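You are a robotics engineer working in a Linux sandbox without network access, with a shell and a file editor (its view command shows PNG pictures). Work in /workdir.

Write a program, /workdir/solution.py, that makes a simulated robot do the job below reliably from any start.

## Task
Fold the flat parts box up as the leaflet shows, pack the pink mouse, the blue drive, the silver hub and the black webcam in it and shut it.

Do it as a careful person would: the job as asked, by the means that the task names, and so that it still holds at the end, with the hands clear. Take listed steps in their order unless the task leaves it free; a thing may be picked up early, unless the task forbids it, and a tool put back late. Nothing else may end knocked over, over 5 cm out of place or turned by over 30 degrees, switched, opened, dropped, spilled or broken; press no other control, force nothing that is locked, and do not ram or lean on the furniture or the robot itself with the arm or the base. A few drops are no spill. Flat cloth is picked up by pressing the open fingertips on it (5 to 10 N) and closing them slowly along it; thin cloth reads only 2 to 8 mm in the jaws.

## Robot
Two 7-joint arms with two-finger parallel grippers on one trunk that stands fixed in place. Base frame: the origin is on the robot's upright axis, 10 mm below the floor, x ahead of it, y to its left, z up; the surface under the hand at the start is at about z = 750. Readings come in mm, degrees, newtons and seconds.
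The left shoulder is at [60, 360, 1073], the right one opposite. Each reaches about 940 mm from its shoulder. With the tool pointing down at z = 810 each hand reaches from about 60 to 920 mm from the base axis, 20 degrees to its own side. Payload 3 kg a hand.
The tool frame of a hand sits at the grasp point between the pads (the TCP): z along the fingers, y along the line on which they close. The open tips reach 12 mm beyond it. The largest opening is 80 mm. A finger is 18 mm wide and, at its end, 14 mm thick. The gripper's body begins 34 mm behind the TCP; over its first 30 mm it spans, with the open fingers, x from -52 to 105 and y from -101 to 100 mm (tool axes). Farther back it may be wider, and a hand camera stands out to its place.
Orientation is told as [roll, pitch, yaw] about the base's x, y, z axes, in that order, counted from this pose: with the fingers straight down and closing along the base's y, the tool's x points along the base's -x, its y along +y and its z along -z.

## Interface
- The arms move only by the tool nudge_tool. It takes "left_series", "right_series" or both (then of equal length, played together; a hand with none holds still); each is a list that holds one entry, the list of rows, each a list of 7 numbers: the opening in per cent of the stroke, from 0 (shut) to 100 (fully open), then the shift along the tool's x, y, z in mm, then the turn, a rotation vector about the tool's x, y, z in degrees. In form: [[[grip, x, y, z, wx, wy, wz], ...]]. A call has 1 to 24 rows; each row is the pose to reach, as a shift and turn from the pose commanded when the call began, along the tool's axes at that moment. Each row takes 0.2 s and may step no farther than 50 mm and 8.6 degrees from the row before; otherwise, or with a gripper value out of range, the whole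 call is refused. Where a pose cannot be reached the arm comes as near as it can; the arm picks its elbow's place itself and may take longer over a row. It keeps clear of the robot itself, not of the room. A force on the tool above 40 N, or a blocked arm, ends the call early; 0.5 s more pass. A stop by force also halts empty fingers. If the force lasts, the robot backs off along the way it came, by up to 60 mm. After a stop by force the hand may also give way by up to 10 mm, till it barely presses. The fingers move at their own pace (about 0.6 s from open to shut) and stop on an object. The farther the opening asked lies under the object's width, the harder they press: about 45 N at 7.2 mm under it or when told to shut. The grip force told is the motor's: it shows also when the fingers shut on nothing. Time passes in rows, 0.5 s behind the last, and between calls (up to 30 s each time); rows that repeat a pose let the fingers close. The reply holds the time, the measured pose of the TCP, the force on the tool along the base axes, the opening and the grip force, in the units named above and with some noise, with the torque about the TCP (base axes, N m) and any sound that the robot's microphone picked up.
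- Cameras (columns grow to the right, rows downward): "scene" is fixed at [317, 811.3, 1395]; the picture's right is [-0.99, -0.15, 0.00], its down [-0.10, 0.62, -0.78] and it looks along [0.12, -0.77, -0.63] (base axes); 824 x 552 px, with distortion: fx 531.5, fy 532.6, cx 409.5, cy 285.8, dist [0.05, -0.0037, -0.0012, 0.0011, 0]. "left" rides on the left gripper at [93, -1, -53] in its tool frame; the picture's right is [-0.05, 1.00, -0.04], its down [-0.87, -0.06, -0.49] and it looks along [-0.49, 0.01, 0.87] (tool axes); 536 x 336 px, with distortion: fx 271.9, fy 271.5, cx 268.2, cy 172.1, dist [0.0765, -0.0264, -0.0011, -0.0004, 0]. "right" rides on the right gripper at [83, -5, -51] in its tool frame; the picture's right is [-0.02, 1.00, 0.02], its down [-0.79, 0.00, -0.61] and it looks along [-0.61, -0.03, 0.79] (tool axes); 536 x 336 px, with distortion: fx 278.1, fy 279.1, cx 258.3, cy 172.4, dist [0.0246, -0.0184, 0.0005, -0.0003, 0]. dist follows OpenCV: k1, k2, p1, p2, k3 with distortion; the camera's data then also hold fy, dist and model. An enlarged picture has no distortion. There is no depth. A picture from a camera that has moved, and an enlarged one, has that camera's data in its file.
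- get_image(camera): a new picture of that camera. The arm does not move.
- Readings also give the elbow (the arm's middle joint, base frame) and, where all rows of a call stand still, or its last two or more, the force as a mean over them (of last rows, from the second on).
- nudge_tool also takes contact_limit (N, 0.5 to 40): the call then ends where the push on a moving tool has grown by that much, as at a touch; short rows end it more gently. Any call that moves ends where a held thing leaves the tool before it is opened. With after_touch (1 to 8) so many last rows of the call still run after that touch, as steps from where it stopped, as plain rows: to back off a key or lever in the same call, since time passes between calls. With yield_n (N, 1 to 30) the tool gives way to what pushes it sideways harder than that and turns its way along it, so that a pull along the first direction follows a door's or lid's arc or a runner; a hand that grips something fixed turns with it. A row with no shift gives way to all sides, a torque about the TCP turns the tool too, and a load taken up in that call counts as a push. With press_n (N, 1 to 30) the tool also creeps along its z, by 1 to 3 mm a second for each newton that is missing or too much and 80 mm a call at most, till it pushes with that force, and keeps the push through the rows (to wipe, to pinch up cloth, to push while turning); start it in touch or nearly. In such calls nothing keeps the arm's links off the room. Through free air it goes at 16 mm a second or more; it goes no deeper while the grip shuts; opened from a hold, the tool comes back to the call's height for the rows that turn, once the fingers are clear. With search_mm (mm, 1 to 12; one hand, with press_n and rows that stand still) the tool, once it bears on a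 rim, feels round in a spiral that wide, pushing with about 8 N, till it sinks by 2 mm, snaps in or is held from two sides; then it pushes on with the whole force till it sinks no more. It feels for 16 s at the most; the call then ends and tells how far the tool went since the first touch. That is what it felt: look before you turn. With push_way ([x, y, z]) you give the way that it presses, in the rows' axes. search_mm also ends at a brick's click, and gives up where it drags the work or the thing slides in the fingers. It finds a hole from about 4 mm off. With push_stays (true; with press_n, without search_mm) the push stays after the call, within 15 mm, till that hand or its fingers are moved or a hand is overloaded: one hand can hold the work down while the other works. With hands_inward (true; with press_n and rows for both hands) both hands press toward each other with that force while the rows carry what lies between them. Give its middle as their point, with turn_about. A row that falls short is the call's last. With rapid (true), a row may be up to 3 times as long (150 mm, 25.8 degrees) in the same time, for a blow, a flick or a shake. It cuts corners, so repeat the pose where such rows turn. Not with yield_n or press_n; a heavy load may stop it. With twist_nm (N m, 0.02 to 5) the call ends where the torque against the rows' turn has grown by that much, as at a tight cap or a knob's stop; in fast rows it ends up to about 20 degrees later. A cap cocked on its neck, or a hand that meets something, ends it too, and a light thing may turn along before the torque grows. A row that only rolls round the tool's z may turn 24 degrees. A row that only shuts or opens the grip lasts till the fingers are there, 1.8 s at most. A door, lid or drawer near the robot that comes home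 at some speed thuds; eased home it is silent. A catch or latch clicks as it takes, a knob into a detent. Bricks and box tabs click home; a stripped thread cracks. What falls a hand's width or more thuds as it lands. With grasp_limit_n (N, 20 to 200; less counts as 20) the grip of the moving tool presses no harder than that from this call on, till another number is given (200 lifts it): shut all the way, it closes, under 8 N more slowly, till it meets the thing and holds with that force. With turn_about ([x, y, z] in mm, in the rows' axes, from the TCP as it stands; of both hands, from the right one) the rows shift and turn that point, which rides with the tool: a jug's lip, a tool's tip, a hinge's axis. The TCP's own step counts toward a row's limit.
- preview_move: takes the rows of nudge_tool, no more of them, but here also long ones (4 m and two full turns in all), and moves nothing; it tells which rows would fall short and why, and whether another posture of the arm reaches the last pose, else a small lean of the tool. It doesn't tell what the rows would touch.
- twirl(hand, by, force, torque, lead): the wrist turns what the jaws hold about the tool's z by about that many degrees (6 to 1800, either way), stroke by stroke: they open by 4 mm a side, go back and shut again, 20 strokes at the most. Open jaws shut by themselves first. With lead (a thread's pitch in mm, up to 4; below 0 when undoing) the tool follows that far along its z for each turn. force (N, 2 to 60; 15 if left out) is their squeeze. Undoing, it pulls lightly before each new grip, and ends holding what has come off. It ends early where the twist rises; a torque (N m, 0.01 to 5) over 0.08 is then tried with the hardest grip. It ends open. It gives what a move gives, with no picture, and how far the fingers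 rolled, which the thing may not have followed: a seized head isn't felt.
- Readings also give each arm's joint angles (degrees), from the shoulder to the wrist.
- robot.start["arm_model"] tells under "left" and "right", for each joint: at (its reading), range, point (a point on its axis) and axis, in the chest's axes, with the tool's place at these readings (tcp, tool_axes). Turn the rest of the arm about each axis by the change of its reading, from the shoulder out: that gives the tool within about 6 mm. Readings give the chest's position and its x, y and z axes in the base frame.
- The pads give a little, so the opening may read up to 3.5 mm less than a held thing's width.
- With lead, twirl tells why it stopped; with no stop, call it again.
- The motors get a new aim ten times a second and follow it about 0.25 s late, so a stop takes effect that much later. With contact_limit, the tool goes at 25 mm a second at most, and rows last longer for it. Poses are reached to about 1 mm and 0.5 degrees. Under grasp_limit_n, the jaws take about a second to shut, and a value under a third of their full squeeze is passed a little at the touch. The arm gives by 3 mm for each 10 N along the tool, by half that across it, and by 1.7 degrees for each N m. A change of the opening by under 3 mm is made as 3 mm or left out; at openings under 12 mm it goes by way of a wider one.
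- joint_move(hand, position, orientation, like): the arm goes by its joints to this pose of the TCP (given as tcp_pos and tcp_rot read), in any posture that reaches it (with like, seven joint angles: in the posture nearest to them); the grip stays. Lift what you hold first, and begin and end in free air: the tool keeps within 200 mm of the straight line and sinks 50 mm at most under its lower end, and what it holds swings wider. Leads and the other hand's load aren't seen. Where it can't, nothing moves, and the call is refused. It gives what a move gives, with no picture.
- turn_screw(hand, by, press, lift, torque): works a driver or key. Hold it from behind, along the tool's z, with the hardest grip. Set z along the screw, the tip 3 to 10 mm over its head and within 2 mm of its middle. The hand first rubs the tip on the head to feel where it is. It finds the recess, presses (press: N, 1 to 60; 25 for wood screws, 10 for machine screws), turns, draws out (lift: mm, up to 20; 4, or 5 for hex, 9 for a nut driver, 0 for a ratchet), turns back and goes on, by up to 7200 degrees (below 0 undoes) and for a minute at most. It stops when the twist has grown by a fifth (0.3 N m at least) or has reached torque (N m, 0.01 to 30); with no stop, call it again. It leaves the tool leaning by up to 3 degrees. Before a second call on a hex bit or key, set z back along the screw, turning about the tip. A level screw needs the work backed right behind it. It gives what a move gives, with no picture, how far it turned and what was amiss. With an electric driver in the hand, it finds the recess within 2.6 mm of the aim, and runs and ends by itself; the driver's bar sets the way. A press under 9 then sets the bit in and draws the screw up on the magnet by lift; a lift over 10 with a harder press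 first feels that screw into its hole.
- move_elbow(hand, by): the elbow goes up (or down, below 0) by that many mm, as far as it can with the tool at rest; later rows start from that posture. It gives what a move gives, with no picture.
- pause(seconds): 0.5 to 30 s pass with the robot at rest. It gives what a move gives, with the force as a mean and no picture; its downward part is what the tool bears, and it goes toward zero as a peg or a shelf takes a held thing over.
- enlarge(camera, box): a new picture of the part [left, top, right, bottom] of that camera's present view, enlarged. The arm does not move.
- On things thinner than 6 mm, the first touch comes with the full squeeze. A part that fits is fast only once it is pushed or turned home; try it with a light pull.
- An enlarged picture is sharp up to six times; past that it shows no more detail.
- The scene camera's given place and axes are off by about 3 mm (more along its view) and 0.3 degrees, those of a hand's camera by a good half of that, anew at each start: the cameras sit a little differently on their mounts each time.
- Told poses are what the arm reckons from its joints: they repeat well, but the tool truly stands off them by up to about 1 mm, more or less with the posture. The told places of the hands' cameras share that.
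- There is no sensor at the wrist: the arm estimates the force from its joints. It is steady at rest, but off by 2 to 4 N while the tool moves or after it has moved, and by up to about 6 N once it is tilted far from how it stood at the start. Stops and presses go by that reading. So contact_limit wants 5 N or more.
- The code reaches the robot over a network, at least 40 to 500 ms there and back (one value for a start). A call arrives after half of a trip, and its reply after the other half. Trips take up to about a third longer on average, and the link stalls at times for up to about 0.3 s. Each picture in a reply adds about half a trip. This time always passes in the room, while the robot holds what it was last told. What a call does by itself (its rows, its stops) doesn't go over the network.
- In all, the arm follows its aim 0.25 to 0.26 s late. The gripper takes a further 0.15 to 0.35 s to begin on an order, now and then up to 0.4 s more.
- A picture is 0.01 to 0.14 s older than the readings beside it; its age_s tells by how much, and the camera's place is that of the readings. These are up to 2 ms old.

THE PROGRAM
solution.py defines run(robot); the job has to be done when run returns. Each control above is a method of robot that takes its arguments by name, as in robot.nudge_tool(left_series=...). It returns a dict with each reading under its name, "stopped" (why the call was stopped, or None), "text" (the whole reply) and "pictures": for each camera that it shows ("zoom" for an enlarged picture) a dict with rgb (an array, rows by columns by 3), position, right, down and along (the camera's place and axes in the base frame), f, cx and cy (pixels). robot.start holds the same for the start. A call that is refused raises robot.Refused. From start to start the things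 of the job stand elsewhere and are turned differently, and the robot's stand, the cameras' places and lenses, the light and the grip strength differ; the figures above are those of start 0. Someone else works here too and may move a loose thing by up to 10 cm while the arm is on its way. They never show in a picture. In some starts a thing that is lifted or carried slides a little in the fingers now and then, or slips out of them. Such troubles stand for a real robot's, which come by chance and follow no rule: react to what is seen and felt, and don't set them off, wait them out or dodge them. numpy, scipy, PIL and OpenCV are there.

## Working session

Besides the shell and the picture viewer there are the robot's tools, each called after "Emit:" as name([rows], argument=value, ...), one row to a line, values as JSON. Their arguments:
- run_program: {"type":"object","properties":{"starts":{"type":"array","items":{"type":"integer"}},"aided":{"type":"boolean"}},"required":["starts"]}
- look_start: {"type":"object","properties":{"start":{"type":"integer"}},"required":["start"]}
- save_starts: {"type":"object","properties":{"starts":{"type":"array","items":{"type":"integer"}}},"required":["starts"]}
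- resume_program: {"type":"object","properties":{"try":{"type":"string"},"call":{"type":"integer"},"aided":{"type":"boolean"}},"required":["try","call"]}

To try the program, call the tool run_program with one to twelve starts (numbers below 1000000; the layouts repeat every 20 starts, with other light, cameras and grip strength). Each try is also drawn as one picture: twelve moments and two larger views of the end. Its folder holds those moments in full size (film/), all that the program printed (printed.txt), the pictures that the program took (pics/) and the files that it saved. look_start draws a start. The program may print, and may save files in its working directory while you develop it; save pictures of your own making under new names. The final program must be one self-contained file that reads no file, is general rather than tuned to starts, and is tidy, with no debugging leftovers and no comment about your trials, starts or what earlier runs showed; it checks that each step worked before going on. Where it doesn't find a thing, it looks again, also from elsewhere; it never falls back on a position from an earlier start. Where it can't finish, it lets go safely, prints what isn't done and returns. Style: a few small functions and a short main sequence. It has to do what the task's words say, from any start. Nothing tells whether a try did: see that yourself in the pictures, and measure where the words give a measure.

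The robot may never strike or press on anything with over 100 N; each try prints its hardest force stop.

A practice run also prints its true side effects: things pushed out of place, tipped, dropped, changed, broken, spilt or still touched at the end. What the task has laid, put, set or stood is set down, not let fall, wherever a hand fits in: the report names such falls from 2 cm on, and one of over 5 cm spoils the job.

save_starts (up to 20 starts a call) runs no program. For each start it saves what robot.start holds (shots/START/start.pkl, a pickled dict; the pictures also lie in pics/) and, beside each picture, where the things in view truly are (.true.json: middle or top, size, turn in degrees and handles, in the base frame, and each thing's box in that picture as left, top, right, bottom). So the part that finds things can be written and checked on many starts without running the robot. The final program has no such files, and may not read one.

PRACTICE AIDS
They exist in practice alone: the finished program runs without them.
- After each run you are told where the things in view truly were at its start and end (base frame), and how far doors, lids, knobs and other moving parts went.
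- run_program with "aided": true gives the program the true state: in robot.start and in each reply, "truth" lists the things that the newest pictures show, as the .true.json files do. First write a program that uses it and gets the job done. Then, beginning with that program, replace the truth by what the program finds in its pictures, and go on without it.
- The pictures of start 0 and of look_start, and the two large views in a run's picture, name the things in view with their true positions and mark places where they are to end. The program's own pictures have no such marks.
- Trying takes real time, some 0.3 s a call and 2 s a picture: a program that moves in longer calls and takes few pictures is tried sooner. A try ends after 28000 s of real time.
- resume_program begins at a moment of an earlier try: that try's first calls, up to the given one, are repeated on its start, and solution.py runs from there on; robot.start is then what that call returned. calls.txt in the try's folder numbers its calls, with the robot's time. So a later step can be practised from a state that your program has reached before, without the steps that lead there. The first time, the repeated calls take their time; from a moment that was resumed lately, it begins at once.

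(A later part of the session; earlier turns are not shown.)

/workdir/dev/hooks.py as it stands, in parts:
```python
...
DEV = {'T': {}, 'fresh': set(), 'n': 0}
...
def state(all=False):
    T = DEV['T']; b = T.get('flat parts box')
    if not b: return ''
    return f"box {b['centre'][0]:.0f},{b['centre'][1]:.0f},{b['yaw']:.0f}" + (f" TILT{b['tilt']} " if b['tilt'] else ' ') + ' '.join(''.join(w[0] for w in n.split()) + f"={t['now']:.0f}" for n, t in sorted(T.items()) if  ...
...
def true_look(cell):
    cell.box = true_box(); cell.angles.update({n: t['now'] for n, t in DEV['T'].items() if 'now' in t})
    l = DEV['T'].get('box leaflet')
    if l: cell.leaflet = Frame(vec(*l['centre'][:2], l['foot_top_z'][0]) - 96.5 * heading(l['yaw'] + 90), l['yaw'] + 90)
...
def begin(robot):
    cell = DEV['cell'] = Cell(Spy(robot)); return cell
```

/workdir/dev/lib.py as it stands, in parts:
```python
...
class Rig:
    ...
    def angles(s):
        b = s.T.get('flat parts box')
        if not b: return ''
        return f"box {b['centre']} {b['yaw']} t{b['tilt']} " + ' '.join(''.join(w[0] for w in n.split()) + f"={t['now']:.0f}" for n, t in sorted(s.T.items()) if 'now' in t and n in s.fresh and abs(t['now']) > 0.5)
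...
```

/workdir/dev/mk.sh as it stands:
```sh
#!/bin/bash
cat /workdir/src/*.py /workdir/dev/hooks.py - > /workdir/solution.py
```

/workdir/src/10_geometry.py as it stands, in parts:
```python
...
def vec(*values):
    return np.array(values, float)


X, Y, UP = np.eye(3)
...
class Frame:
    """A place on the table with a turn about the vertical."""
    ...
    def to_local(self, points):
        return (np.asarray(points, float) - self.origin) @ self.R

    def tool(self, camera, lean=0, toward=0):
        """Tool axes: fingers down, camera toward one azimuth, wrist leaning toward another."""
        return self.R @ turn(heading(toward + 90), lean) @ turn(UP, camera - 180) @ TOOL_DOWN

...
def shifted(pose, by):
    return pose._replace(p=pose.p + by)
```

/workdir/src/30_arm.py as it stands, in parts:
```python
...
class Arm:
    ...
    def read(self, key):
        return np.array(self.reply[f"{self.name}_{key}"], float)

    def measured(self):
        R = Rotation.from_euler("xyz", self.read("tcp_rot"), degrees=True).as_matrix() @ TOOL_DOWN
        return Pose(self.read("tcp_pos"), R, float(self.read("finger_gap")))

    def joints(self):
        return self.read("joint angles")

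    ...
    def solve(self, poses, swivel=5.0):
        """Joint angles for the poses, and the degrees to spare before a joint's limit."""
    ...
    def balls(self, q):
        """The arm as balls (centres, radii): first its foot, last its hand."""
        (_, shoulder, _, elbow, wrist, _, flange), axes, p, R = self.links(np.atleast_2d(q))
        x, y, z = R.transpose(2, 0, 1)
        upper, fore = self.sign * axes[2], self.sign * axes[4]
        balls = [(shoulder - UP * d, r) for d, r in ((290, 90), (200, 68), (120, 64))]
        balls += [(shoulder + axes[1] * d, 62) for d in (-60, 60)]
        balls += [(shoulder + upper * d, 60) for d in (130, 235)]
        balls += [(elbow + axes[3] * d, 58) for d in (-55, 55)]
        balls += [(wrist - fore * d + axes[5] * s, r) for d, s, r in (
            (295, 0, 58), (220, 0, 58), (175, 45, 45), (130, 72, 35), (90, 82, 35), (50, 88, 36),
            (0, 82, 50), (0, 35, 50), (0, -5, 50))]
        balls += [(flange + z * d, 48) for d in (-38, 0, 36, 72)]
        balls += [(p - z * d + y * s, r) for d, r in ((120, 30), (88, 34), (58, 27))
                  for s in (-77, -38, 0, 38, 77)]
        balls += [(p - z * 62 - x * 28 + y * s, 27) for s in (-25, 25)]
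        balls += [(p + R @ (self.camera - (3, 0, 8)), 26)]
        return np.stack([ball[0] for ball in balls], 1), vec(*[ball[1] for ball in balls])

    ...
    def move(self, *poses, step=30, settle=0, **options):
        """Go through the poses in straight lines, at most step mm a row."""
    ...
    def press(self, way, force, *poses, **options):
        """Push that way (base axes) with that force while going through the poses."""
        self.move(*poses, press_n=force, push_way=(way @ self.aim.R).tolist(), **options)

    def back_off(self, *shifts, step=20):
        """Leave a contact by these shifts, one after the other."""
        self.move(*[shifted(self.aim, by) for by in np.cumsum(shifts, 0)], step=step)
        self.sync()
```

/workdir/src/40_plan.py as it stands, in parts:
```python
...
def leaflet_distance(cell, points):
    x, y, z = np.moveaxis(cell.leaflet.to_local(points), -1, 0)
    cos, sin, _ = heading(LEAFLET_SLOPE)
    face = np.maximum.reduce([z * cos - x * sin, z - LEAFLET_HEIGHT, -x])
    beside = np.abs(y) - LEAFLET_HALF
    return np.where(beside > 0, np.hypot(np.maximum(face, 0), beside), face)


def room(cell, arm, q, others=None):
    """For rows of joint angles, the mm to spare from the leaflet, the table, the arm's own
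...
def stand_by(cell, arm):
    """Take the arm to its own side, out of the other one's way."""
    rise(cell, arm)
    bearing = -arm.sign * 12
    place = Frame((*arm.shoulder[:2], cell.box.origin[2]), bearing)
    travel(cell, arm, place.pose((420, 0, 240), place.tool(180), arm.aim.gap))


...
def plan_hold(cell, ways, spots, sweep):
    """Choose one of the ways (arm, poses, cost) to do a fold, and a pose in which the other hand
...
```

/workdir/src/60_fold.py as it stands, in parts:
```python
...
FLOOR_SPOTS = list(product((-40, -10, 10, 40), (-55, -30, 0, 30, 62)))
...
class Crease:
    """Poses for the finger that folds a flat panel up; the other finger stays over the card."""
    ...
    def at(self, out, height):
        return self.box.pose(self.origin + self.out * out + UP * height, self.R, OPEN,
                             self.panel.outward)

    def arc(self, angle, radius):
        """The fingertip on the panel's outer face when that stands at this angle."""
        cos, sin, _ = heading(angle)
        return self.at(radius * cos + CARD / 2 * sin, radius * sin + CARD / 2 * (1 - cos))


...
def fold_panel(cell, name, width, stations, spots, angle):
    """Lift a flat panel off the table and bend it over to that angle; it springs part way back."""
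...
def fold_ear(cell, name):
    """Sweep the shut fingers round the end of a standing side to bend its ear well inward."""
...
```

View /workdir/start0/pics/000_scene.png

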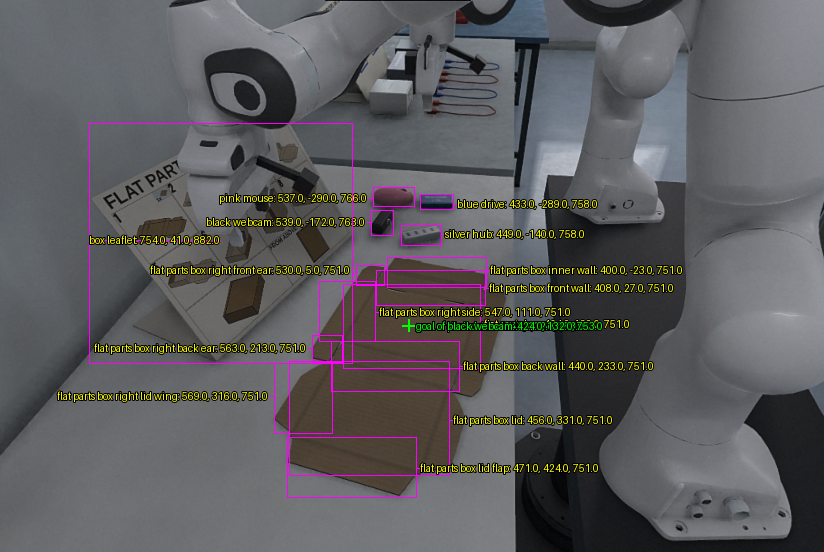

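View /workdir/pics/maps.png

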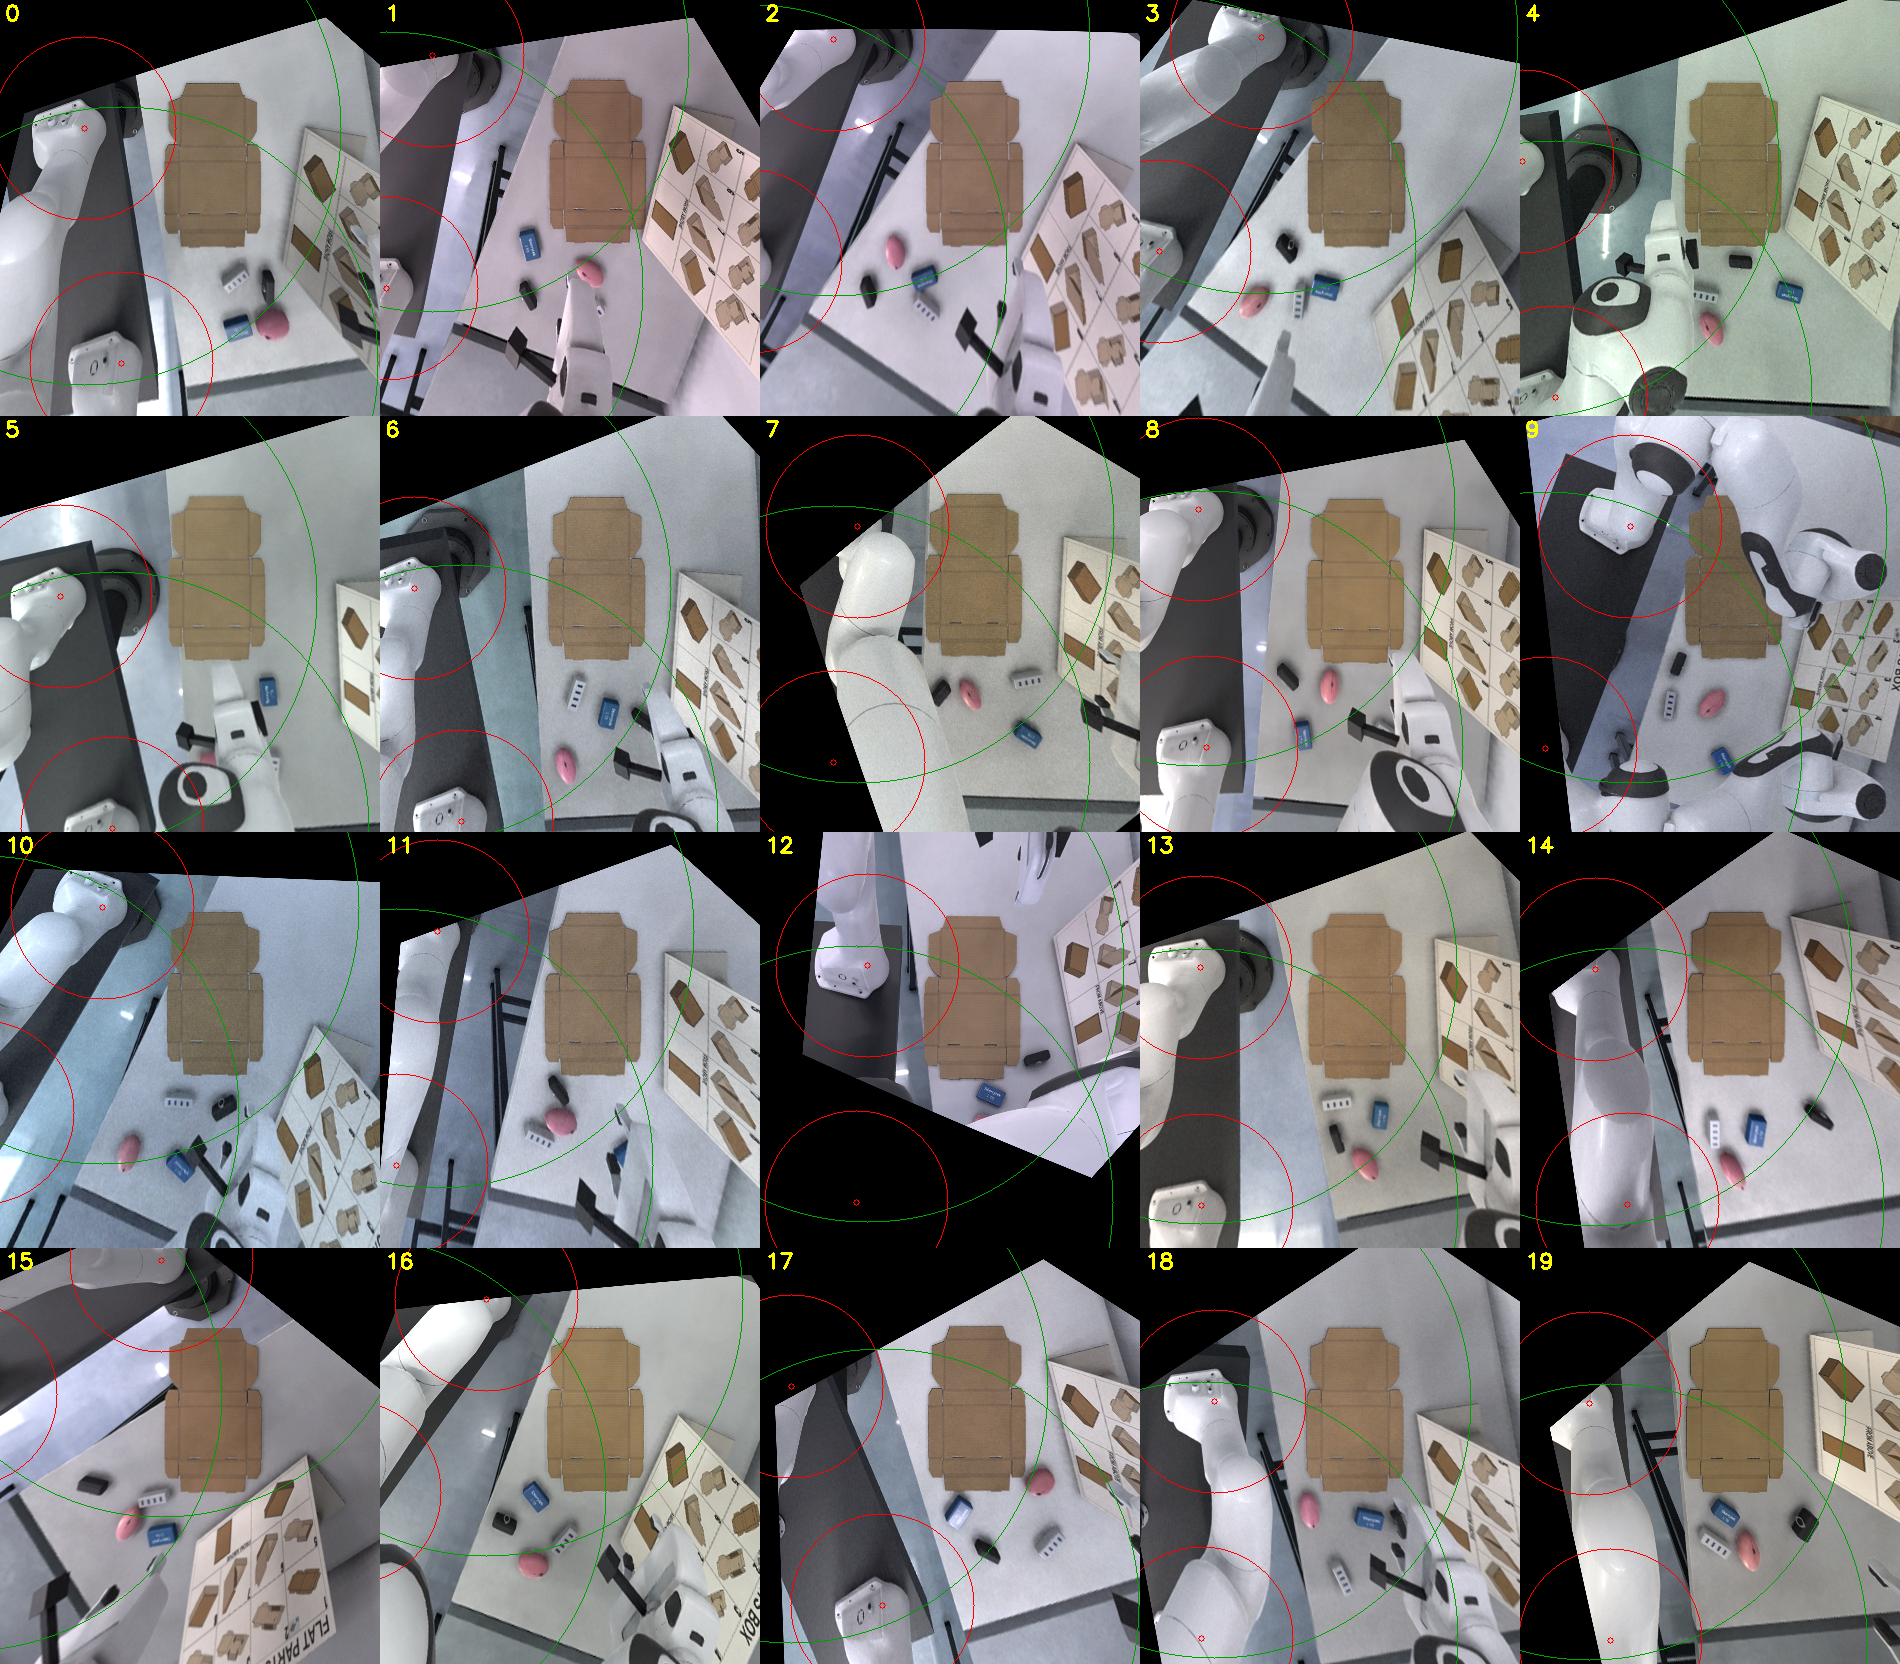

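```bash
cd /workdir && ls shots/14 shots/14/pics runs runs/013_start14 && python3 -c "
import json
t=json.load(open('shots/14/pics/000_scene.true.json'))
print(type(t))
for x in (t if isinstance(t,list) else t.get('things',t)): print(x)
" | cut -c1-330
```

```text
runs:
002_start12
003_start12
004_start12
005_start13
006_start13
007_start13
008_start13
009_start13
010_start13
011_start14
012_start14
013_start14

runs/013_start14:
film
film.png
pics
printed.txt
solution.py

shots/14:
pics
start.pkl

shots/14/pics:
000_left.json
000_left.png
000_left.true.json
000_right.json
000_right.png
000_right.true.json
000_scene.json
000_scene.png
000_scene.true.json
<class 'dict'>
{'name': 'flat parts box', 'centre': [458.0, 160.0, 745.0], 'size': [203.0, 163.0, 3.0], 'yaw': -8.0, 'tilt': 0, 'foot_top_z': [743.0, 746.0], 'box': [344, 275, 507, 375]}
{'name': 'pink mouse', 'centre': [379.0, -285.0, 759.0], 'size': [54.0, 91.0, 31.0], 'yaw': -151.0, 'tilt': 0, 'foot_top_z': [743.0, 774.0], 'box': [547, 195, 575, 224]}
{'name': 'flat parts box inside', 'top': [459.0, 162.0, 746.0], 'size': [176.0, 126.0], 'yaw': -8.0}
{'name': 'blue drive', 'centre': [465.0, -179.0, 752.0], 'size': [78.0, 47.0, 17.0], 'yaw': 73.0, 'tilt': 0, 'foot_top_z': [743.0, 760.0], 'box': [482, 210, 523, 237]}
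{'name': 'silver hub', 'centre': [340.0, -162.0, 752.0], 'size': [84.0, 29.0, 17.0], 'yaw': 83.0, 'tilt': 0, 'foot_top_z': [743.0, 760.0], 'box': [544, 228, 577, 257]}
{'name': 'black webcam', 'centre': [654.0, -156.0, 756.0], 'size': [70.0, 29.0, 26.0], 'yaw': 141.0, 'tilt': 0, 'foot_top_z': [743.0, 769.0], 'box': [404, 192, 427, 217]}
{'name': 'box leaflet', 'centre': [772.0, 241.0, 876.0], 'size': [420.0, 193.0, 265.0], 'yaw': -85.0, 'tilt': 0, 'foot_top_z': [743.0, 1009.0], 'box': [52, 96, 351, 392]}
{'name': 'flat parts box right side', 'centre': [581.0, 143.0, 745.0], 'moves': 'turns', 'axis': [-0.14, -0.99, 0.0], 'pivot': [559.0, 146.0, 745.0], 'now': 0.0, 'shut_open': [90.0, 0.0], 'box': [325, 267, 405, 322]}
{'name': 'flat parts box right back ear', 'centre': [596.0, 246.0, 745.0], 'handles': [[594.0, 265.0, 745.0]], 'moves': 'turns', 'axis': [0.99, -0.14, 0.0], 'pivot': [593.0, 220.0, 745.0], 'now': 0.0, 'shut_open': [90.0, 0.0], 'box': [306, 311, 344, 338]}
{'name': 'flat parts box right front ear', 'centre': [566.0, 37.0, 745.0], 'handles': [[559.0, 16.0, 745.0]], 'moves': 'turns', 'axis': [-0.99, 0.14, 0.0], 'pivot': [571.0, 65.0, 745.0], 'now': -0.0, 'shut_open': [90.0, 0.0], 'box': [387, 255, 424, 275]}
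{'name': 'flat parts box back wall', 'centre': [473.0, 263.0, 745.0], 'moves': 'turns', 'axis': [0.99, -0.14, 0.0], 'pivot': [470.0, 241.0, 745.0], 'now': -0.0, 'shut_open': [90.0, 0.0], 'box': [323, 321, 449, 394]}
{'name': 'flat parts box front wall', 'centre': [444.0, 57.0, 745.0], 'moves': 'turns', 'axis': [-0.99, 0.14, 0.0], 'pivot': [447.0, 79.0, 745.0], 'now': -0.0, 'shut_open': [90.0, 0.0], 'box': [407, 263, 521, 317]}
{'name': 'flat parts box right lid wing', 'centre': [600.0, 348.0, 745.0], 'handles': [[613.0, 357.0, 745.0]], 'moves': 'turns', 'axis': [-0.14, -0.99, 0.0], 'pivot': [583.0, 348.0, 745.0], 'now': 0.0, 'shut_open': [90.0, 0.0], 'box': [240, 338, 323, 394]}
{'name': 'flat parts box wall top', 'centre': [440.0, 31.0, 745.0], 'moves': 'turns', 'axis': [-0.99, 0.14, 0.0], 'pivot': [441.0, 35.0, 745.0], 'now': -0.0, 'shut_open': [90.0, 0.0], 'box': [424, 262, 521, 303]}
{'name': 'flat parts box inner wall', 'centre': [437.0, 6.0, 745.0], 'handles': [[435.0, -8.0, 745.0]], 'moves': 'turns', 'axis': [-0.99, 0.14, 0.0], 'pivot': [440.0, 28.0, 745.0], 'now': 0.0, 'shut_open': [90.0, 0.0], 'box': [426, 252, 532, 301]}
{'name': 'flat parts box lid', 'centre': [487.0, 361.0, 745.0], 'moves': 'turns', 'axis': [0.99, -0.14, 0.0], 'pivot': [476.0, 286.0, 745.0], 'now': 0.0, 'shut_open': [90.0, 0.0], 'box': [246, 338, 428, 468]}
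```

```bash
cd /workdir && cat > dev/off.py <<'E'
import pickle, json, glob, sys, time
src = ''.join(open(f).read() for f in sorted(glob.glob('/workdir/src/*.py'))) + open('/workdir/dev/hooks.py').read()
open('/tmp/all.py','w').write(src)
exec(compile(src, '/tmp/all.py', 'exec'))
class Fake:
    class Refused(Exception): pass
    def __init__(s, n):
        s.start = pickle.load(open(f'/workdir/shots/{n}/start.pkl', 'rb'))
        T = {}
        for c in ('left', 'right', 'scene'):
            t = json.load(open(f'/workdir/shots/{n}/pics/000_{c}.true.json'))
            for x in t['things']: T[x['name']] = x
        s.start['truth'] = list(T.values())
def load(n):
    DEV['T'].clear()
    cell = begin(Fake(n)); true_look(cell); return cell
E
cat > /tmp/t.py <<'E'
exec(open('/workdir/dev/off.py').read())
cell = load(14)
for arm in cell.arms:
    q, sp = arm.solve([arm.aim], arm.joints()[2])
    print(arm.name, arm.joints(), q, sp, room(cell, arm, q))
    c = Crease(cell.box, 'left side', 45, 50, 90)
    for flip in (90,-90):
        c = Crease(cell.box, 'left side', 45, 50, flip)
        q, sp = arm.solve([c.at(50,0)]); print(q, sp, room(cell, arm, q))
        centres, radii = arm.balls(q)
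        print((leaflet_distance(cell, centres) - radii).min(), (2 * (centres[:, 3:, 2] - radii[3:] - cell.box.origin[2])).min())
E
python3 /tmp/t.py
```

```text
left [ 13.2   4.7   7.8 111.9  -0.7  63.3  21.3] [[ 13.2   4.7   7.8 111.9  -0.7  63.4  21.3]] [58.4] [223.7]
[[ 25.8  17.9   5.  166.1  21.8  -6.9  90.9]] [-11.9] [-12.3]
221.77504109580997 -12.325979045653867
[[ 25.8  17.9   5.  166.1  21.9  -6.9 -89.2]] [-11.9] [-12.3]
221.7750795791909 -12.314672362274678
right [  0.3  -7.1   3.3 136.1   0.5  50.9   3.2] [[  0.3  -7.1   3.3 136.1   0.5  50.9   3.2]] [37.9] [295.1]
[[ 58.8  45.4   5.  100.9 -11.2  33.3 -10.5]] [28.3] [-12.3]
221.77487285226078 -12.314477127290047
[[  58.8   45.4    5.   100.9  -11.2   33.3 -190.5]] [18.5] [-12.3]
221.774861396284 -12.32578214690784
```

```bash
cd /workdir && cat dev/arm.py dev/chk.py; python3 - <<'E'
import pickle
for n in (0,14,5):
    s=pickle.load(open(f'/workdir/shots/{n}/start.pkl','rb'))
    for a in ('left','right'): print(s['arm_model'][a]['point'][4:], s['arm_model'][a]['tcp'])
print(s.keys())
E
```

```text
import numpy as np
from scipy.spatial.transform import Rotation as Rot
def unit(v): return v / np.linalg.norm(v, axis=-1, keepdims=True)
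def balls(P, A, p, R, sgn, cam):
    S, E3, E, W, F = P[1], P[2], P[3], P[4], P[6]
    a2, a4, a6 = A[1], A[3], A[5]; f = A[4] * sgn; u = A[2] * sgn
    x, y, z = R.T; e = unit(F - W); K = W - 384 * f
    b = {}
    b['l2'] = [(S + 60 * a2, 62), (S - 60 * a2, 62), (S + 130 * u, 60)]
    b['l3'] = [(E3 - 80 * u, 58), (E + 55 * a4, 58), (E - 55 * a4, 58), (K + 90 * f, 58)]
    b['l5a'] = [(W - 220 * f, 58), (W - 175 * f + 45 * a6, 45)]
    b['l5b'] = [(W - k * f + m * a6, 34) for k, m in ((130, 72), (90, 82), (50, 88))]
    b['l5c'] = [(W + 82 * a6, 50), (W + 35 * a6, 50)]
    b['l6'] = [(W - 5 * a6, 50), (F - 38 * z, 48), (F, 48), (F + 35 * z, 47), (F + 72 * z, 47)]
    b['l7'] = [(F + 80 * z + 62 * y, 28)]
    b['hand'] = [(p - k * z + m * y, r) for k, r in ((85, 32), (55, 26)) for m in (-76, -38, 0, 38, 76)]
    b['blk'] = [(p - 60 * z - 30 * x, 25)]
    b['cam'] = [(p + R @ (cam + [0, 0, -8]), 24)]
    return b
import sys; sys.path.insert(0,'dev')
from lib import *; from arm import *
import pickle
s=pickle.load(open('shots/14/start.pkl','rb'))
for ql,qr,ex in json.load(open('runs/012_start14/meet.json')):
    bs=[]
    for n,q,sg in (('left',ql,-1),('right',qr,1)):
        cam=from_rpy(s[n+'_tcp_rot']).T@(s['pictures'][n]['position']-s[n+'_tcp_pos'])
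        bs.append(balls(*fk(s['arm_model'][n],q),sg,cam))
    D=sorted((round(min(np.linalg.norm(p-q)-r-t for p,r in u for q,t in v)),a,b) for a,u in bs[0].items() for b,v in bs[1].items())
    print(D[:3],[e[:25]+e[-32:-15] for e in ex if not e.startswith('stops so')])
[[570.5, 220.5, 119.9], [570.5, 220.5, 119.9], [654.8, 195.3, 12.9]] [654.9, 195.3, -87.1]
[[363.9, -304.2, 137.3], [363.9, -304.2, 137.3], [451.1, -291.8, 30.3]] [451.1, -291.8, -69.7]
[[516.7, 187.5, 210.0], [516.7, 187.5, 210.0], [598.8, 155.5, 103.1]] [598.8, 155.4, 3.1]
[[452.5, -334.7, 146.0], [452.5, -334.7, 146.0], [540.6, -329.8, 39.2]] [540.8, -329.7, -60.8]
[[399.8, 245.6, 163.1], [399.8, 245.6, 163.1], [484.2, 221.4, 56.0]] [484.1, 221.5, -44.0]
[[506.9, -272.9, 209.5], [506.9, -272.9, 209.5], [593.3, -256.1, 102.6]] [593.4, -256.1, 2.6]
dict_keys(['stopped', 'text', 'clock', 'left_tcp_pos', 'left_tcp_rot', 'left_contact_force', 'left_ft_torque', 'left_finger_gap', 'left_grip_force', 'left_joint angles', 'left_elbow', 'right_tcp_pos', 'right_tcp_rot', 'right_contact_force', 'right_ft_torque', 'right_finger_gap', 'right_grip_force', 'right_joint angles', 'right_elbow', 'chest position', 'chest axes', 'pictures', 'arm_model'])
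```

```bash
cd /workdir && sed -i 's/balls += \[(flange + z \* d, 48) for d in (-38, 0, 36, 72)\]/balls += [(flange - z * d, 48) for d in (145, 107, 71, 35)]/' src/30_arm.py && cat > /tmp/t.py <<'E'
exec(open('/workdir/dev/off.py').read())
def side(cell, name, width=45, stations=(-50,0,50), angle=138, spots=FLOOR_SPOTS):
    radius = width - 12
    options = [(arm, Crease(cell.box, name, width, station, flip))
               for arm, station, flip in product(cell.arms, stations, (90, -90))]
    ways = [(arm, [crease.at(width + 8, 0), crease.arc(90, radius), crease.arc(angle, radius)], 0)
            for arm, crease in options]
    sweep = [{name: a} for a in np.linspace(60, angle, 6)]
    try: plan_hold(cell, ways, spots, sweep)
    except Trouble as e: print('   FAIL', name)
for n in range(20):
    cell = load(n); print(n)
    side(cell, 'left side'); cell.angles['left side'] = 72
    side(cell, 'right side')
E
python3 /tmp/t.py
```

```text
0
plan r [-115.  -50.   14.] cam-90 | hold [41. 66. 17.] cam75 lean22 sw5 spare 20 4.1s
plan r [115. -50.  14.] cam-90 | hold [-40.  64.  16.] cam90 lean12 sw5 spare 5 3.3s
1Traceback (most recent call last):
  File "/tmp/t.py", line 13, in <module>
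    side(cell, 'left side'); cell.angles['left side'] = 72
    ~~~~^^^^^^^^^^^^^^^^^^^
  File "/tmp/t.py", line 9, in side
    try: plan_hold(cell, ways, spots, sweep)
         ~~~~~~~~~^^^^^^^^^^^^^^^^^^^^^^^^^^
  File "/tmp/all.py", line 584, in plan_hold
    t = time.time(); r = _plan_hold(cell, ways, spots, sweep); w = ways[r[0]]; B = cell.box
                         ~~~~~~~~~~^^^^^^^^^^^^^^^^^^^^^^^^^^
  File "/tmp/all.py", line 410, in plan_hold
    path, spare = ease(cell, arm, poses)
                  ~~~~^^^^^^^^^^^^^^^^^^
  File "/tmp/all.py", line 351, in ease
    return q, np.minimum(room(cell, arm, q, others), 3 * (spare - 2))
                         ~~~~^^^^^^^^^^^^^^^^^^^^^^
  File "/tmp/all.py", line 337, in room
    spare = [leaflet_distance(cell, centres) - radii - LEAFLET_MARGIN,
             ~~~~~~~~~~~~~~~~^^^^^^^^^^^^^^^
  File "/tmp/all.py", line 326, in leaflet_distance
    x, y, z = np.moveaxis(cell.leaflet.to_local(points), -1, 0)
                          ^^^^^^^^^^^^^^^^^^^^^
AttributeError: 'NoneType' object has no attribute 'to_local'
```

```bash
cd /workdir && cat dev/leaf.py; python3 - <<'E'
import json
for n in range(20):
    got=None
    for c in ('left','right','scene'):
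        t=json.load(open(f'shots/{n}/pics/000_{c}.true.json'))
        for x in t['things']:
            if 'leaflet' in x['name']: got=x
    print(n, got and (got['centre'],got['yaw'],got['size']), [k for k in t if k!='things'])
E
```

```text
import cv2,numpy as np,json,glob
d=sorted(glob.glob('runs/*_start12'))[-1]
ims=[]
for i in range(1,9):
    im=cv2.imread(f'{d}/pics/{i:03d}_zoom.png')
    h,w=im.shape[:2]
    M=cv2.getRotationMatrix2D((w/2,h/2),40,1.0)
    im=cv2.warpAffine(im,M,(w,h))[40:500,150:680]
    ims.append(np.clip(im*1.7,0,255).astype(np.uint8))
cv2.imwrite('pics/leaf.png',np.vstack([np.hstack(ims[:4]),np.hstack(ims[4:])]))
0 ([754.0, 41.0, 882.0], -108.0, [420.0, 193.0, 265.0]) ['time_s']
1 None ['time_s']
2 ([933.0, 114.0, 870.0], -95.0, [420.0, 193.0, 265.0]) ['time_s']
3 None ['time_s']
4 None ['time_s']
5 None ['time_s']
6 None ['time_s']
7 ([795.0, 184.0, 864.0], -86.0, [420.0, 193.0, 265.0]) ['time_s']
8 None ['time_s']
9 ([775.0, 163.0, 864.0], -82.0, [420.0, 193.0, 265.0]) ['time_s']
10 None ['time_s']
11 None ['time_s']
12 None ['time_s']
13 ([861.0, 247.0, 867.0], -88.0, [420.0, 193.0, 265.0]) ['time_s']
14 ([772.0, 241.0, 876.0], -85.0, [420.0, 193.0, 265.0]) ['time_s']
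15 None ['time_s']
16 ([865.0, 224.0, 877.0], -79.0, [420.0, 193.0, 265.0]) ['time_s']
17 ([858.0, -88.0, 872.0], -99.0, [420.0, 193.0, 265.0]) ['time_s']
18 None ['time_s']
19 None ['time_s']
```

```bash
cd /workdir && dev/mk.sh <<'E'
def run(robot):
    cell = begin(robot); true_look(cell)
    for n in ('left side', 'right side'):
        fold_panel(cell, n, 45, (-50, 0, 50), FLOOR_SPOTS, 138); true_look(cell)
    for n in ('left back ear', 'right back ear', 'left front ear', 'right front ear'):
        fold_ear(cell, n); true_look(cell)
    for a in cell.arms: stand_by(cell, a)
    cell.robot.get_image(camera='scene'); print(DEV['n'], state(True))
E
```

```text
(no output)
```

Emit:
run_program(starts=[14], aided=true)

```text
start 14: the program crashed; ended at 112 s after 44 calls; force stops 0; side effects: sp box is still touched; sp box back is still touched; picture: runs/014_start14/film.png
truly, at the start (base frame, mm): flat parts box middle [458.0, 160.0, 745.0], turned -8.0 degrees; pink mouse middle [379.0, -285.0, 759.0], turned -151.0 degrees; flat parts box inside top [459.0, 162.0, 746.0], turned -8.0 degrees; blue drive middle [465.0, -179.0, 752.0], turned 73.0 degrees; silver hub middle [340.0, -162.0, 752.0], turned 83.0 degrees; black webcam middle [654.0, -156.0, 756.0], turned 141.0 degrees; box leaflet middle [772.0, 241.0, 876.0], turned -85.0 degrees; flat parts box right side middle [581.0, 143.0, 745.0], turned to 0.0 degrees (shut 90.0, open 0.0); flat parts box right back ear middle [596.0, 246.0, 745.0], turned to 0.0 degrees (shut 90.0, open 0.0); flat parts box right front ear middle [566.0, 37.0, 745.0], turned to -0.0 degrees (shut 90.0, open 0.0); flat parts box back wall middle [473.0, 263.0, 745.0], turned to -0.0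 degrees (shut 90.0, open 0.0); flat parts box front wall middle [444.0, 57.0, 745.0], turned to -0.0 degrees (shut 90.0, open 0.0); flat parts box right lid wing middle [600.0, 348.0, 745.0], turned to 0.0 degrees (shut 90.0, open 0.0); flat parts box wall top middle [440.0, 31.0, 745.0], turned to -0.0 degrees (shut 90.0, open 0.0); flat parts box inner wall middle [437.0, 6.0, 745.0], turned to 0.0 degrees (shut 90.0, open 0.0); flat parts box lid middle [487.0, 361.0, 745.0], turned to 0.0 degrees (shut 90.0, open 0.0)
truly, at the end (base frame, mm): flat parts box middle [460.0, 160.0, 745.0], turned -8.0 degrees; pink mouse middle [379.0, -285.0, 759.0], turned -151.0 degrees; flat parts box inside top [460.0, 162.0, 746.0], turned -8.0 degrees; blue drive middle [465.0, -179.0, 752.0], turned 73.0 degrees; silver hub middle [340.0, -162.0, 752.0], turned 83.0 degrees; black webcam middle [654.0, -156.0, 756.0], turned 141.0 degrees; flat parts box back wall middle [475.0, 264.0, 745.0], turned to -0.0 degrees (shut 90.0, open 0.0); flat parts box right back ear middle [597.0, 246.0, 745.0], turned to 0.0 degrees (shut 90.0, open 0.0); flat parts box right side middle [583.0, 143.0, 745.0], turned to 0.2 degrees (shut 90.0, open 0.0); flat parts box left back ear middle [352.0, 280.0, 745.0], turned to 0.0 degrees (shut 90.0, open 0.0); flat parts box left lid wing middle [376.0, 381.0, 745.0], turned to 0.0 degrees (shut 90.0, open 0.0); flat parts box lid middle [489.0, 362.0, 745.0], turned to 0.0 degrees (shut 90.0, open 0.0); flat parts box left side middle [337.0, 178.0, 745.0], turned to 1.1 degrees (shut 90.0, open 0.0); flat parts box right lid wing middle [602.0, 349.0, 745.0], turned to 0.0 degrees (shut 90.0, open 0.0); flat parts box front wall middle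 [446.0, 57.0, 745.0], turned to -0.0 degrees (shut 90.0, open 0.0); flat parts box right front ear middle [568.0, 37.0, 745.0], turned to -0.0 degrees (shut 90.0, open 0.0)
truly, parts that move: flat parts box right side turns from 90 (shut) to 0 (open) degrees: 0 at the start, 0 to 0.2 on the way, 0.2 at the end; flat parts box right back ear turns from 90 (shut) to 0 (open) degrees: 0 at the start, 0 to 0 on the way, 0 at the end; flat parts box right front ear turns from 90 (shut) to 0 (open) degrees: -0 at the start, -0 to -0 on the way, -0 at the end; flat parts box back wall turns from 90 (shut) to 0 (open) degrees: -0 at the start, -0 to -0 on the way, -0 at the end; flat parts box front wall turns from 90 (shut) to 0 (open) degrees: -0 at the start, -0 to -0 on the way, -0 at the end; flat parts box right lid wing turns from 90 (shut) to 0 (open) degrees: 0 at the start, 0 to 0 on the way, 0 at the end; flat parts box wall top turns from 90 (shut) to 0 (open) degrees: -0 at the start, -0 to -0 on the way, 0 at the end; flat parts box inner wall turns from 90 (shut) to 0 (open) degrees: 0 at the start, 0 to 0 on the way, 0 at the end
plan r [-115.  -50.   14.] cam-90 | hold [41. 66. 17.] cam75 lean22 sw5 spare 20 3.6s
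#11 edge 3.5 r [-105.  -50.    3.] F [-6. -1.  1.] g80 box 460,160,-8 
#12 lifted r [-81. -50.  40.] F [-2.  1. -1.] g80 box 460,160,-8 
#13  off r [-104.  -50.   40.] F [-3. -1. -1.] g80 box 460,160,-8 
#15 bent r [-38. -50.  27.] F [-2. -1.  1.] g80 box 460,160,-8 
#16  off r [-91. -50.  87.] F [-0. -1. -3.] g80 box 460,160,-8 
plan l [115.  50.  14.] cam90 | hold [-42. -59.  17.] cam-120 lean22 sw-35 spare 20 3.8s
#27 edge 3.2 l [106.  50.   3.] F [5. 1. 2.] g80 box 460,161,-8 
#28 lifted l [86. 50. 40.] F [ 3.  1. -0.] g80 box 460,161,-8 
#29  off l [109.  50.  40.] F [ 1.  1. -0.] g80 box 460,161,-8 
#31 bent l [37. 50. 26.] F [ 2. -0.  1.] g80 box 460,161,-8 
#32  off l [92. 50. 87.] F [ 1.  1. -1.] g80 box 460,161,-8 
plan r [-140.  113.   34.] cam-180 | hold [47. 66. 17.] cam-150 lean-40 sw5 spare 0 2.4s
#43 ear r [-76.  60.  22.] F [-2.  0.  1.] g0 box 460,160,-8 
   #44 right hand out of reach, approached as far as the arm can: row 7 (row 7: the arm would meet the other arm; short by 7.0 mm and 0.0 degrees)
Traceback (most recent call last):
  File "solution.py", line 594, in run
    fold_ear(cell, n); true_look(cell)
    ~~~~~~~~^^^^^^^^^
  File "solution.py", line 535, in fold_ear
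    arm.move(*[cell.box.pose(point, R, 0) for point in leave], step=20)
    ~~~~~~~~^^^^^^^^^^^^^^^^^^^^^^^^^^^^^^^^^^^^^^^^^^^^^^^^^^^^^^^^^^^
  File "solution.py", line 272, in move
    self.check()
    ~~~~~~~~~~^^
  File "solution.py", line 278, in check
    raise Trouble(f"the {self.name} arm: {problem}")
<run_path>.Trouble: the right arm: out of reach
```

```bash
cd /workdir && head -14 runs/014_start14/calls.txt | cut -c1-200; ls runs/014_start14/film; cat runs/010_start13/printed.txt | head -40; tail -40 runs/010_start13/solution.py
```

```text
1 4.8 s joint_move
2 9.2 s joint_move
3 10.2 s nudge_tool
4 11.8 s nudge_tool
5 14.2 s nudge_tool
6 17.9 s joint_move
7 18.9 s nudge_tool
8 20.4 s nudge_tool
9 22.0 s nudge_tool
10 22.8 s nudge_tool
11 24.8 s nudge_tool
12 28.2 s nudge_tool
13 29.4 s nudge_tool
14 30.6 s nudge_tool
00_0s.png
01_14s.png
02_20s.png
03_35s.png
04_41s.png
05_57s.png
06_62s.png
07_73s.png
08_81s.png
09_98s.png
10_104s.png
11_112s.png
press r [-39.4 -48.5  17.3] e [0. 0. 0.]  F [-6.3 -8.3 29.3]  box [526.0, 210.0, 736.0] 0.0 t0 
lift l [138.8  41.7  50.6] e [2.3 1.7 1.9]  F [ 6.8  1.8 -0.9]  box [526.0, 211.0, 736.0] 0.0 t0 rs=57
  off l [172.2  39.9  22.2] e [-0.8 -0.1  0.2]  F [-1.5 -1.5 -1.9]  box [526.0, 211.0, 736.0] 0.0 t0 rs=26
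90 l [117.3  39.9  48.1] e [ 1.3 -0.1  2.6]  F [ 2.9 -2.2  0.5]  box [526.0, 211.0, 736.0] 0.0 t0 rs=88
  off l [172.6  39.9  22.4] e [-0.4 -0.1  0.4]  F [-2.6 -1.5  0. ]  box [526.0, 211.0, 736.0] 0.0 t0 rs=44
110 l [106.1  40.1  43.8] e [ 1.1  0.1 -0.3]  F [ 3.7  0.2 -3.6]  box [526.0, 211.0, 736.0] 0.0 t0 rs=107
  off l [172.5  40.   22.3] e [-0.5 -0.   0.3]  F [-2.6 -0.  -0.7]  box [526.0, 211.0, 736.0] 0.0 t0 rs=49
130 l [96.5 39.7 40.5] e [ 1.4 -0.3  1.5]  F [ 4.7 -0.3 -1.9]  box [526.0, 211.0, 736.0] 0.0 t0 rs=126
  off l [172.6  40.2  22.2] e [-0.4  0.2  0.2]  F [-1.7 -1.2 -2.5]  box [526.0, 212.0, 736.0] 0.0 t0 rs=66
150 l [90.2 39.3 35.4] e [ 2.7 -0.7  4.6]  F [ 6.8 -2.2  7.2]  box [526.0, 212.0, 736.0] 0.0 t0 rbe=-8 rfe=-8 rs=139
  off l [172.5  39.5  22.2] e [-0.5 -0.5  0.2]  F [-1.5 -1.9 -0.6]  box [526.0, 212.0, 736.0] 0.0 t0 rbe=-1 rfe=-1 rs=75
wait l [172.5  39.5  22.3] e [-0.5 -0.5  0.3]  F [-1.4 -1.8 -0.6]  box [527.0, 212.0, 736.0] 0.0 t0 rbe=-1 rfe=-1 rs=75
    def inv(s, p): return s.R.T @ (np.array(p) - s.o)

def log(tag, h, B=None):
    e, er = h.err(); p = h.read('tcp_pos'); f = h.read('contact_force')
    if B: p = B.inv(p); f = B.R.T @ f; e = B.R.T @ e
    print(tag, h.name[0], p, 'e', e, er if np.abs(er).max() > .8 else '', 'F', f, [x[:90] for x in h.rig.extra()] or '', h.rig.angles())

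POSES = [[423.97, 130.31, 751.02, -8.95], [618.24, 71.6, 736.02, 11.14], [616.38, 100.02, 738.02, 20.69], [506.12, 78.28, 739.98, 25.6], [687.78, 200.65, 740.02, -8.08], [512.08, 244.99, 739.02, -12.55], [587.06, 217.77, 747.02, -11.31], [434.83, 171.62, 732.98, 5.88], [522.71, 68.17, 739.98, -1.97], [434.19, 261.43, 732.98, 20.97], [521.03, 247.81, 749.02, 30.6], [572.91, 190.04, 733.02, 10.08], [390.74, 218.93, 739.98, 2.77], [525.82, 209.43, 735.98, -0.24], [458.38, 160.1, 744.98, -7.91], [582.83, 199.81, 747.98, 55.73], [560.26, 221.81, 745.98, 35.67], [518.16, 16.38, 740.02, -22.67], [488.86, 289.36, 748.98, 3.17], [488.97, 233.15, 746.02, -5.04]]
def true_box(rig):
    b = rig.T['flat parts box']
    for x, y, z, a in POSES:
        if abs(x - b['centre'][0]) < .8 and abs(y - b['centre'][1]) < .8 and abs(a - b['yaw']) < .7: return Frame(x, y, z - 1.5, a)
    return Frame(*b['centre'][:2], b['centre'][2] - 1.5, b['yaw'])
def tool(B, cam, lean_dir=0, lean=0):
    """camera toward azimuth cam (box frame); wrist leaning toward azimuth lean_dir"""
    return B.R @ rz(lean_dir) @ ry(lean) @ rz(-lean_dir) @ rz(cam - 180) @ R0
def at(p, R, pt=(0, 0, 12)): return p - R @ np.array(pt, float)
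def press(h, n=25, rows=8):
    return h.go((h.p,), hold=rows, press_n=n, push_stays=True, push_way=list(map(float, h.R.T @ V(0, 0, -1))))
def run(robot):
    rig = Rig(robot); L, R = rig.L, rig.R; rig.scene = robot.start['pictures']['scene']
    B = true_box(rig)
    QL = tool(B, 90, 0, 0)
    L.jump(at(B(115, 50, 60), QL), QL)
    QR = tool(B, -90, -90, 18)
    R.jump(at(B(0, -120, 120), QR), QR)
    R.go((at(B(-40, -45, 8), QR),None,80), hold=2)
    press(R, 30); log('press', R, B)
    sg = np.sign((B.R.T @ QL)[0, 1]); pt = (0, -sg * 13, 12)
    def P(x, z): return (at(B(x, 40, z), QL, pt), QL, 0)
    def A(a, r=35): t = np.radians(a); return P(101.5 + r * np.cos(t) + 1.5 * np.sin(t), 1.5 + r * np.sin(t) - 1.5 * np.cos(t))
    L.go(P(152, 15), hold=2)
    L.go(P(152, -.5), P(148, -.5), step=4)
    L.go(P(143.5, -.5), *[A(a, 41.5) for a in range(5, 65, 5)], step=2, hold=2); log('lift', L, B)
    L.go(P(160, 35), P(160, 10), step=8, hold=2); log('  off', L, B)
    for a in (90, 110, 130, 150):
        L.go(*[A(b, 32) for b in range(30, a + 1, 10)], step=6, hold=2); log(a, L, B)
        L.go(*[A(b, 32) for b in range(a, 29, -10)], P(160, 10), step=12, hold=2); log('  off', L, B)
    rig.note(robot.pause(seconds=30)); log('wait', L, B)
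    rig.note(robot.get_image(camera='left')); rig.note(robot.get_image(camera='right'))
```

```bash
cd /workdir && dev/mk.sh <<'E'
def run(robot):
    cell = begin(robot); true_look(cell); arm = cell.right
    cell.box = Frame((458.38, 160.1, 743.48), -7.91)
    for lean, force, lift in ((2.7, 8, .3), (2.7, 12, .3), (0, 8, .3), (0, 12, .3), (6, 8, .3), (6, 12, .3), (2.7, 12, 1.5), (-1, 12, .3)):
        crease = Crease(cell.box, 'left side', 45, -50, 90)
        crease.R = cell.box.tool(270, lean, 180)
        inward = -crease.box.R @ crease.out
        arm.move(crease.at(51, 8), step=20)
        arm.move(crease.at(51, -2.5), step=3, settle=1)
        sunk = arm.measured().p[2] - arm.aim.p[2]
        arm.move(shifted(arm.aim, UP * (sunk - lift) + inward * 2))
        f0 = arm.read('contact_force') @ cell.box.R
        arm.press(inward, force, *[arm.aim] * 12, *[shifted(arm.aim, UP * z) for z in range(1, 10)])
        m = arm.measured()
        print(lean, force, lift, 'sunk %.1f' % sunk, cell.box.to_local(m.p + m.R @ vec(0, 40 * np.sign(m.R[:, 1] @ -inward), 12)), f0, arm.read('contact_force') @ cell.box.R, DEV['T']['left side']['now'], DEV['T']['flat parts box']['centre'], cell.left.reply['left_tcp_pos'] and arm.reply['left_tcp_pos'], arm.reply['left_contact_force'])
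        arm.back_off(-inward * 15)
E
```

```text
(no output)
```

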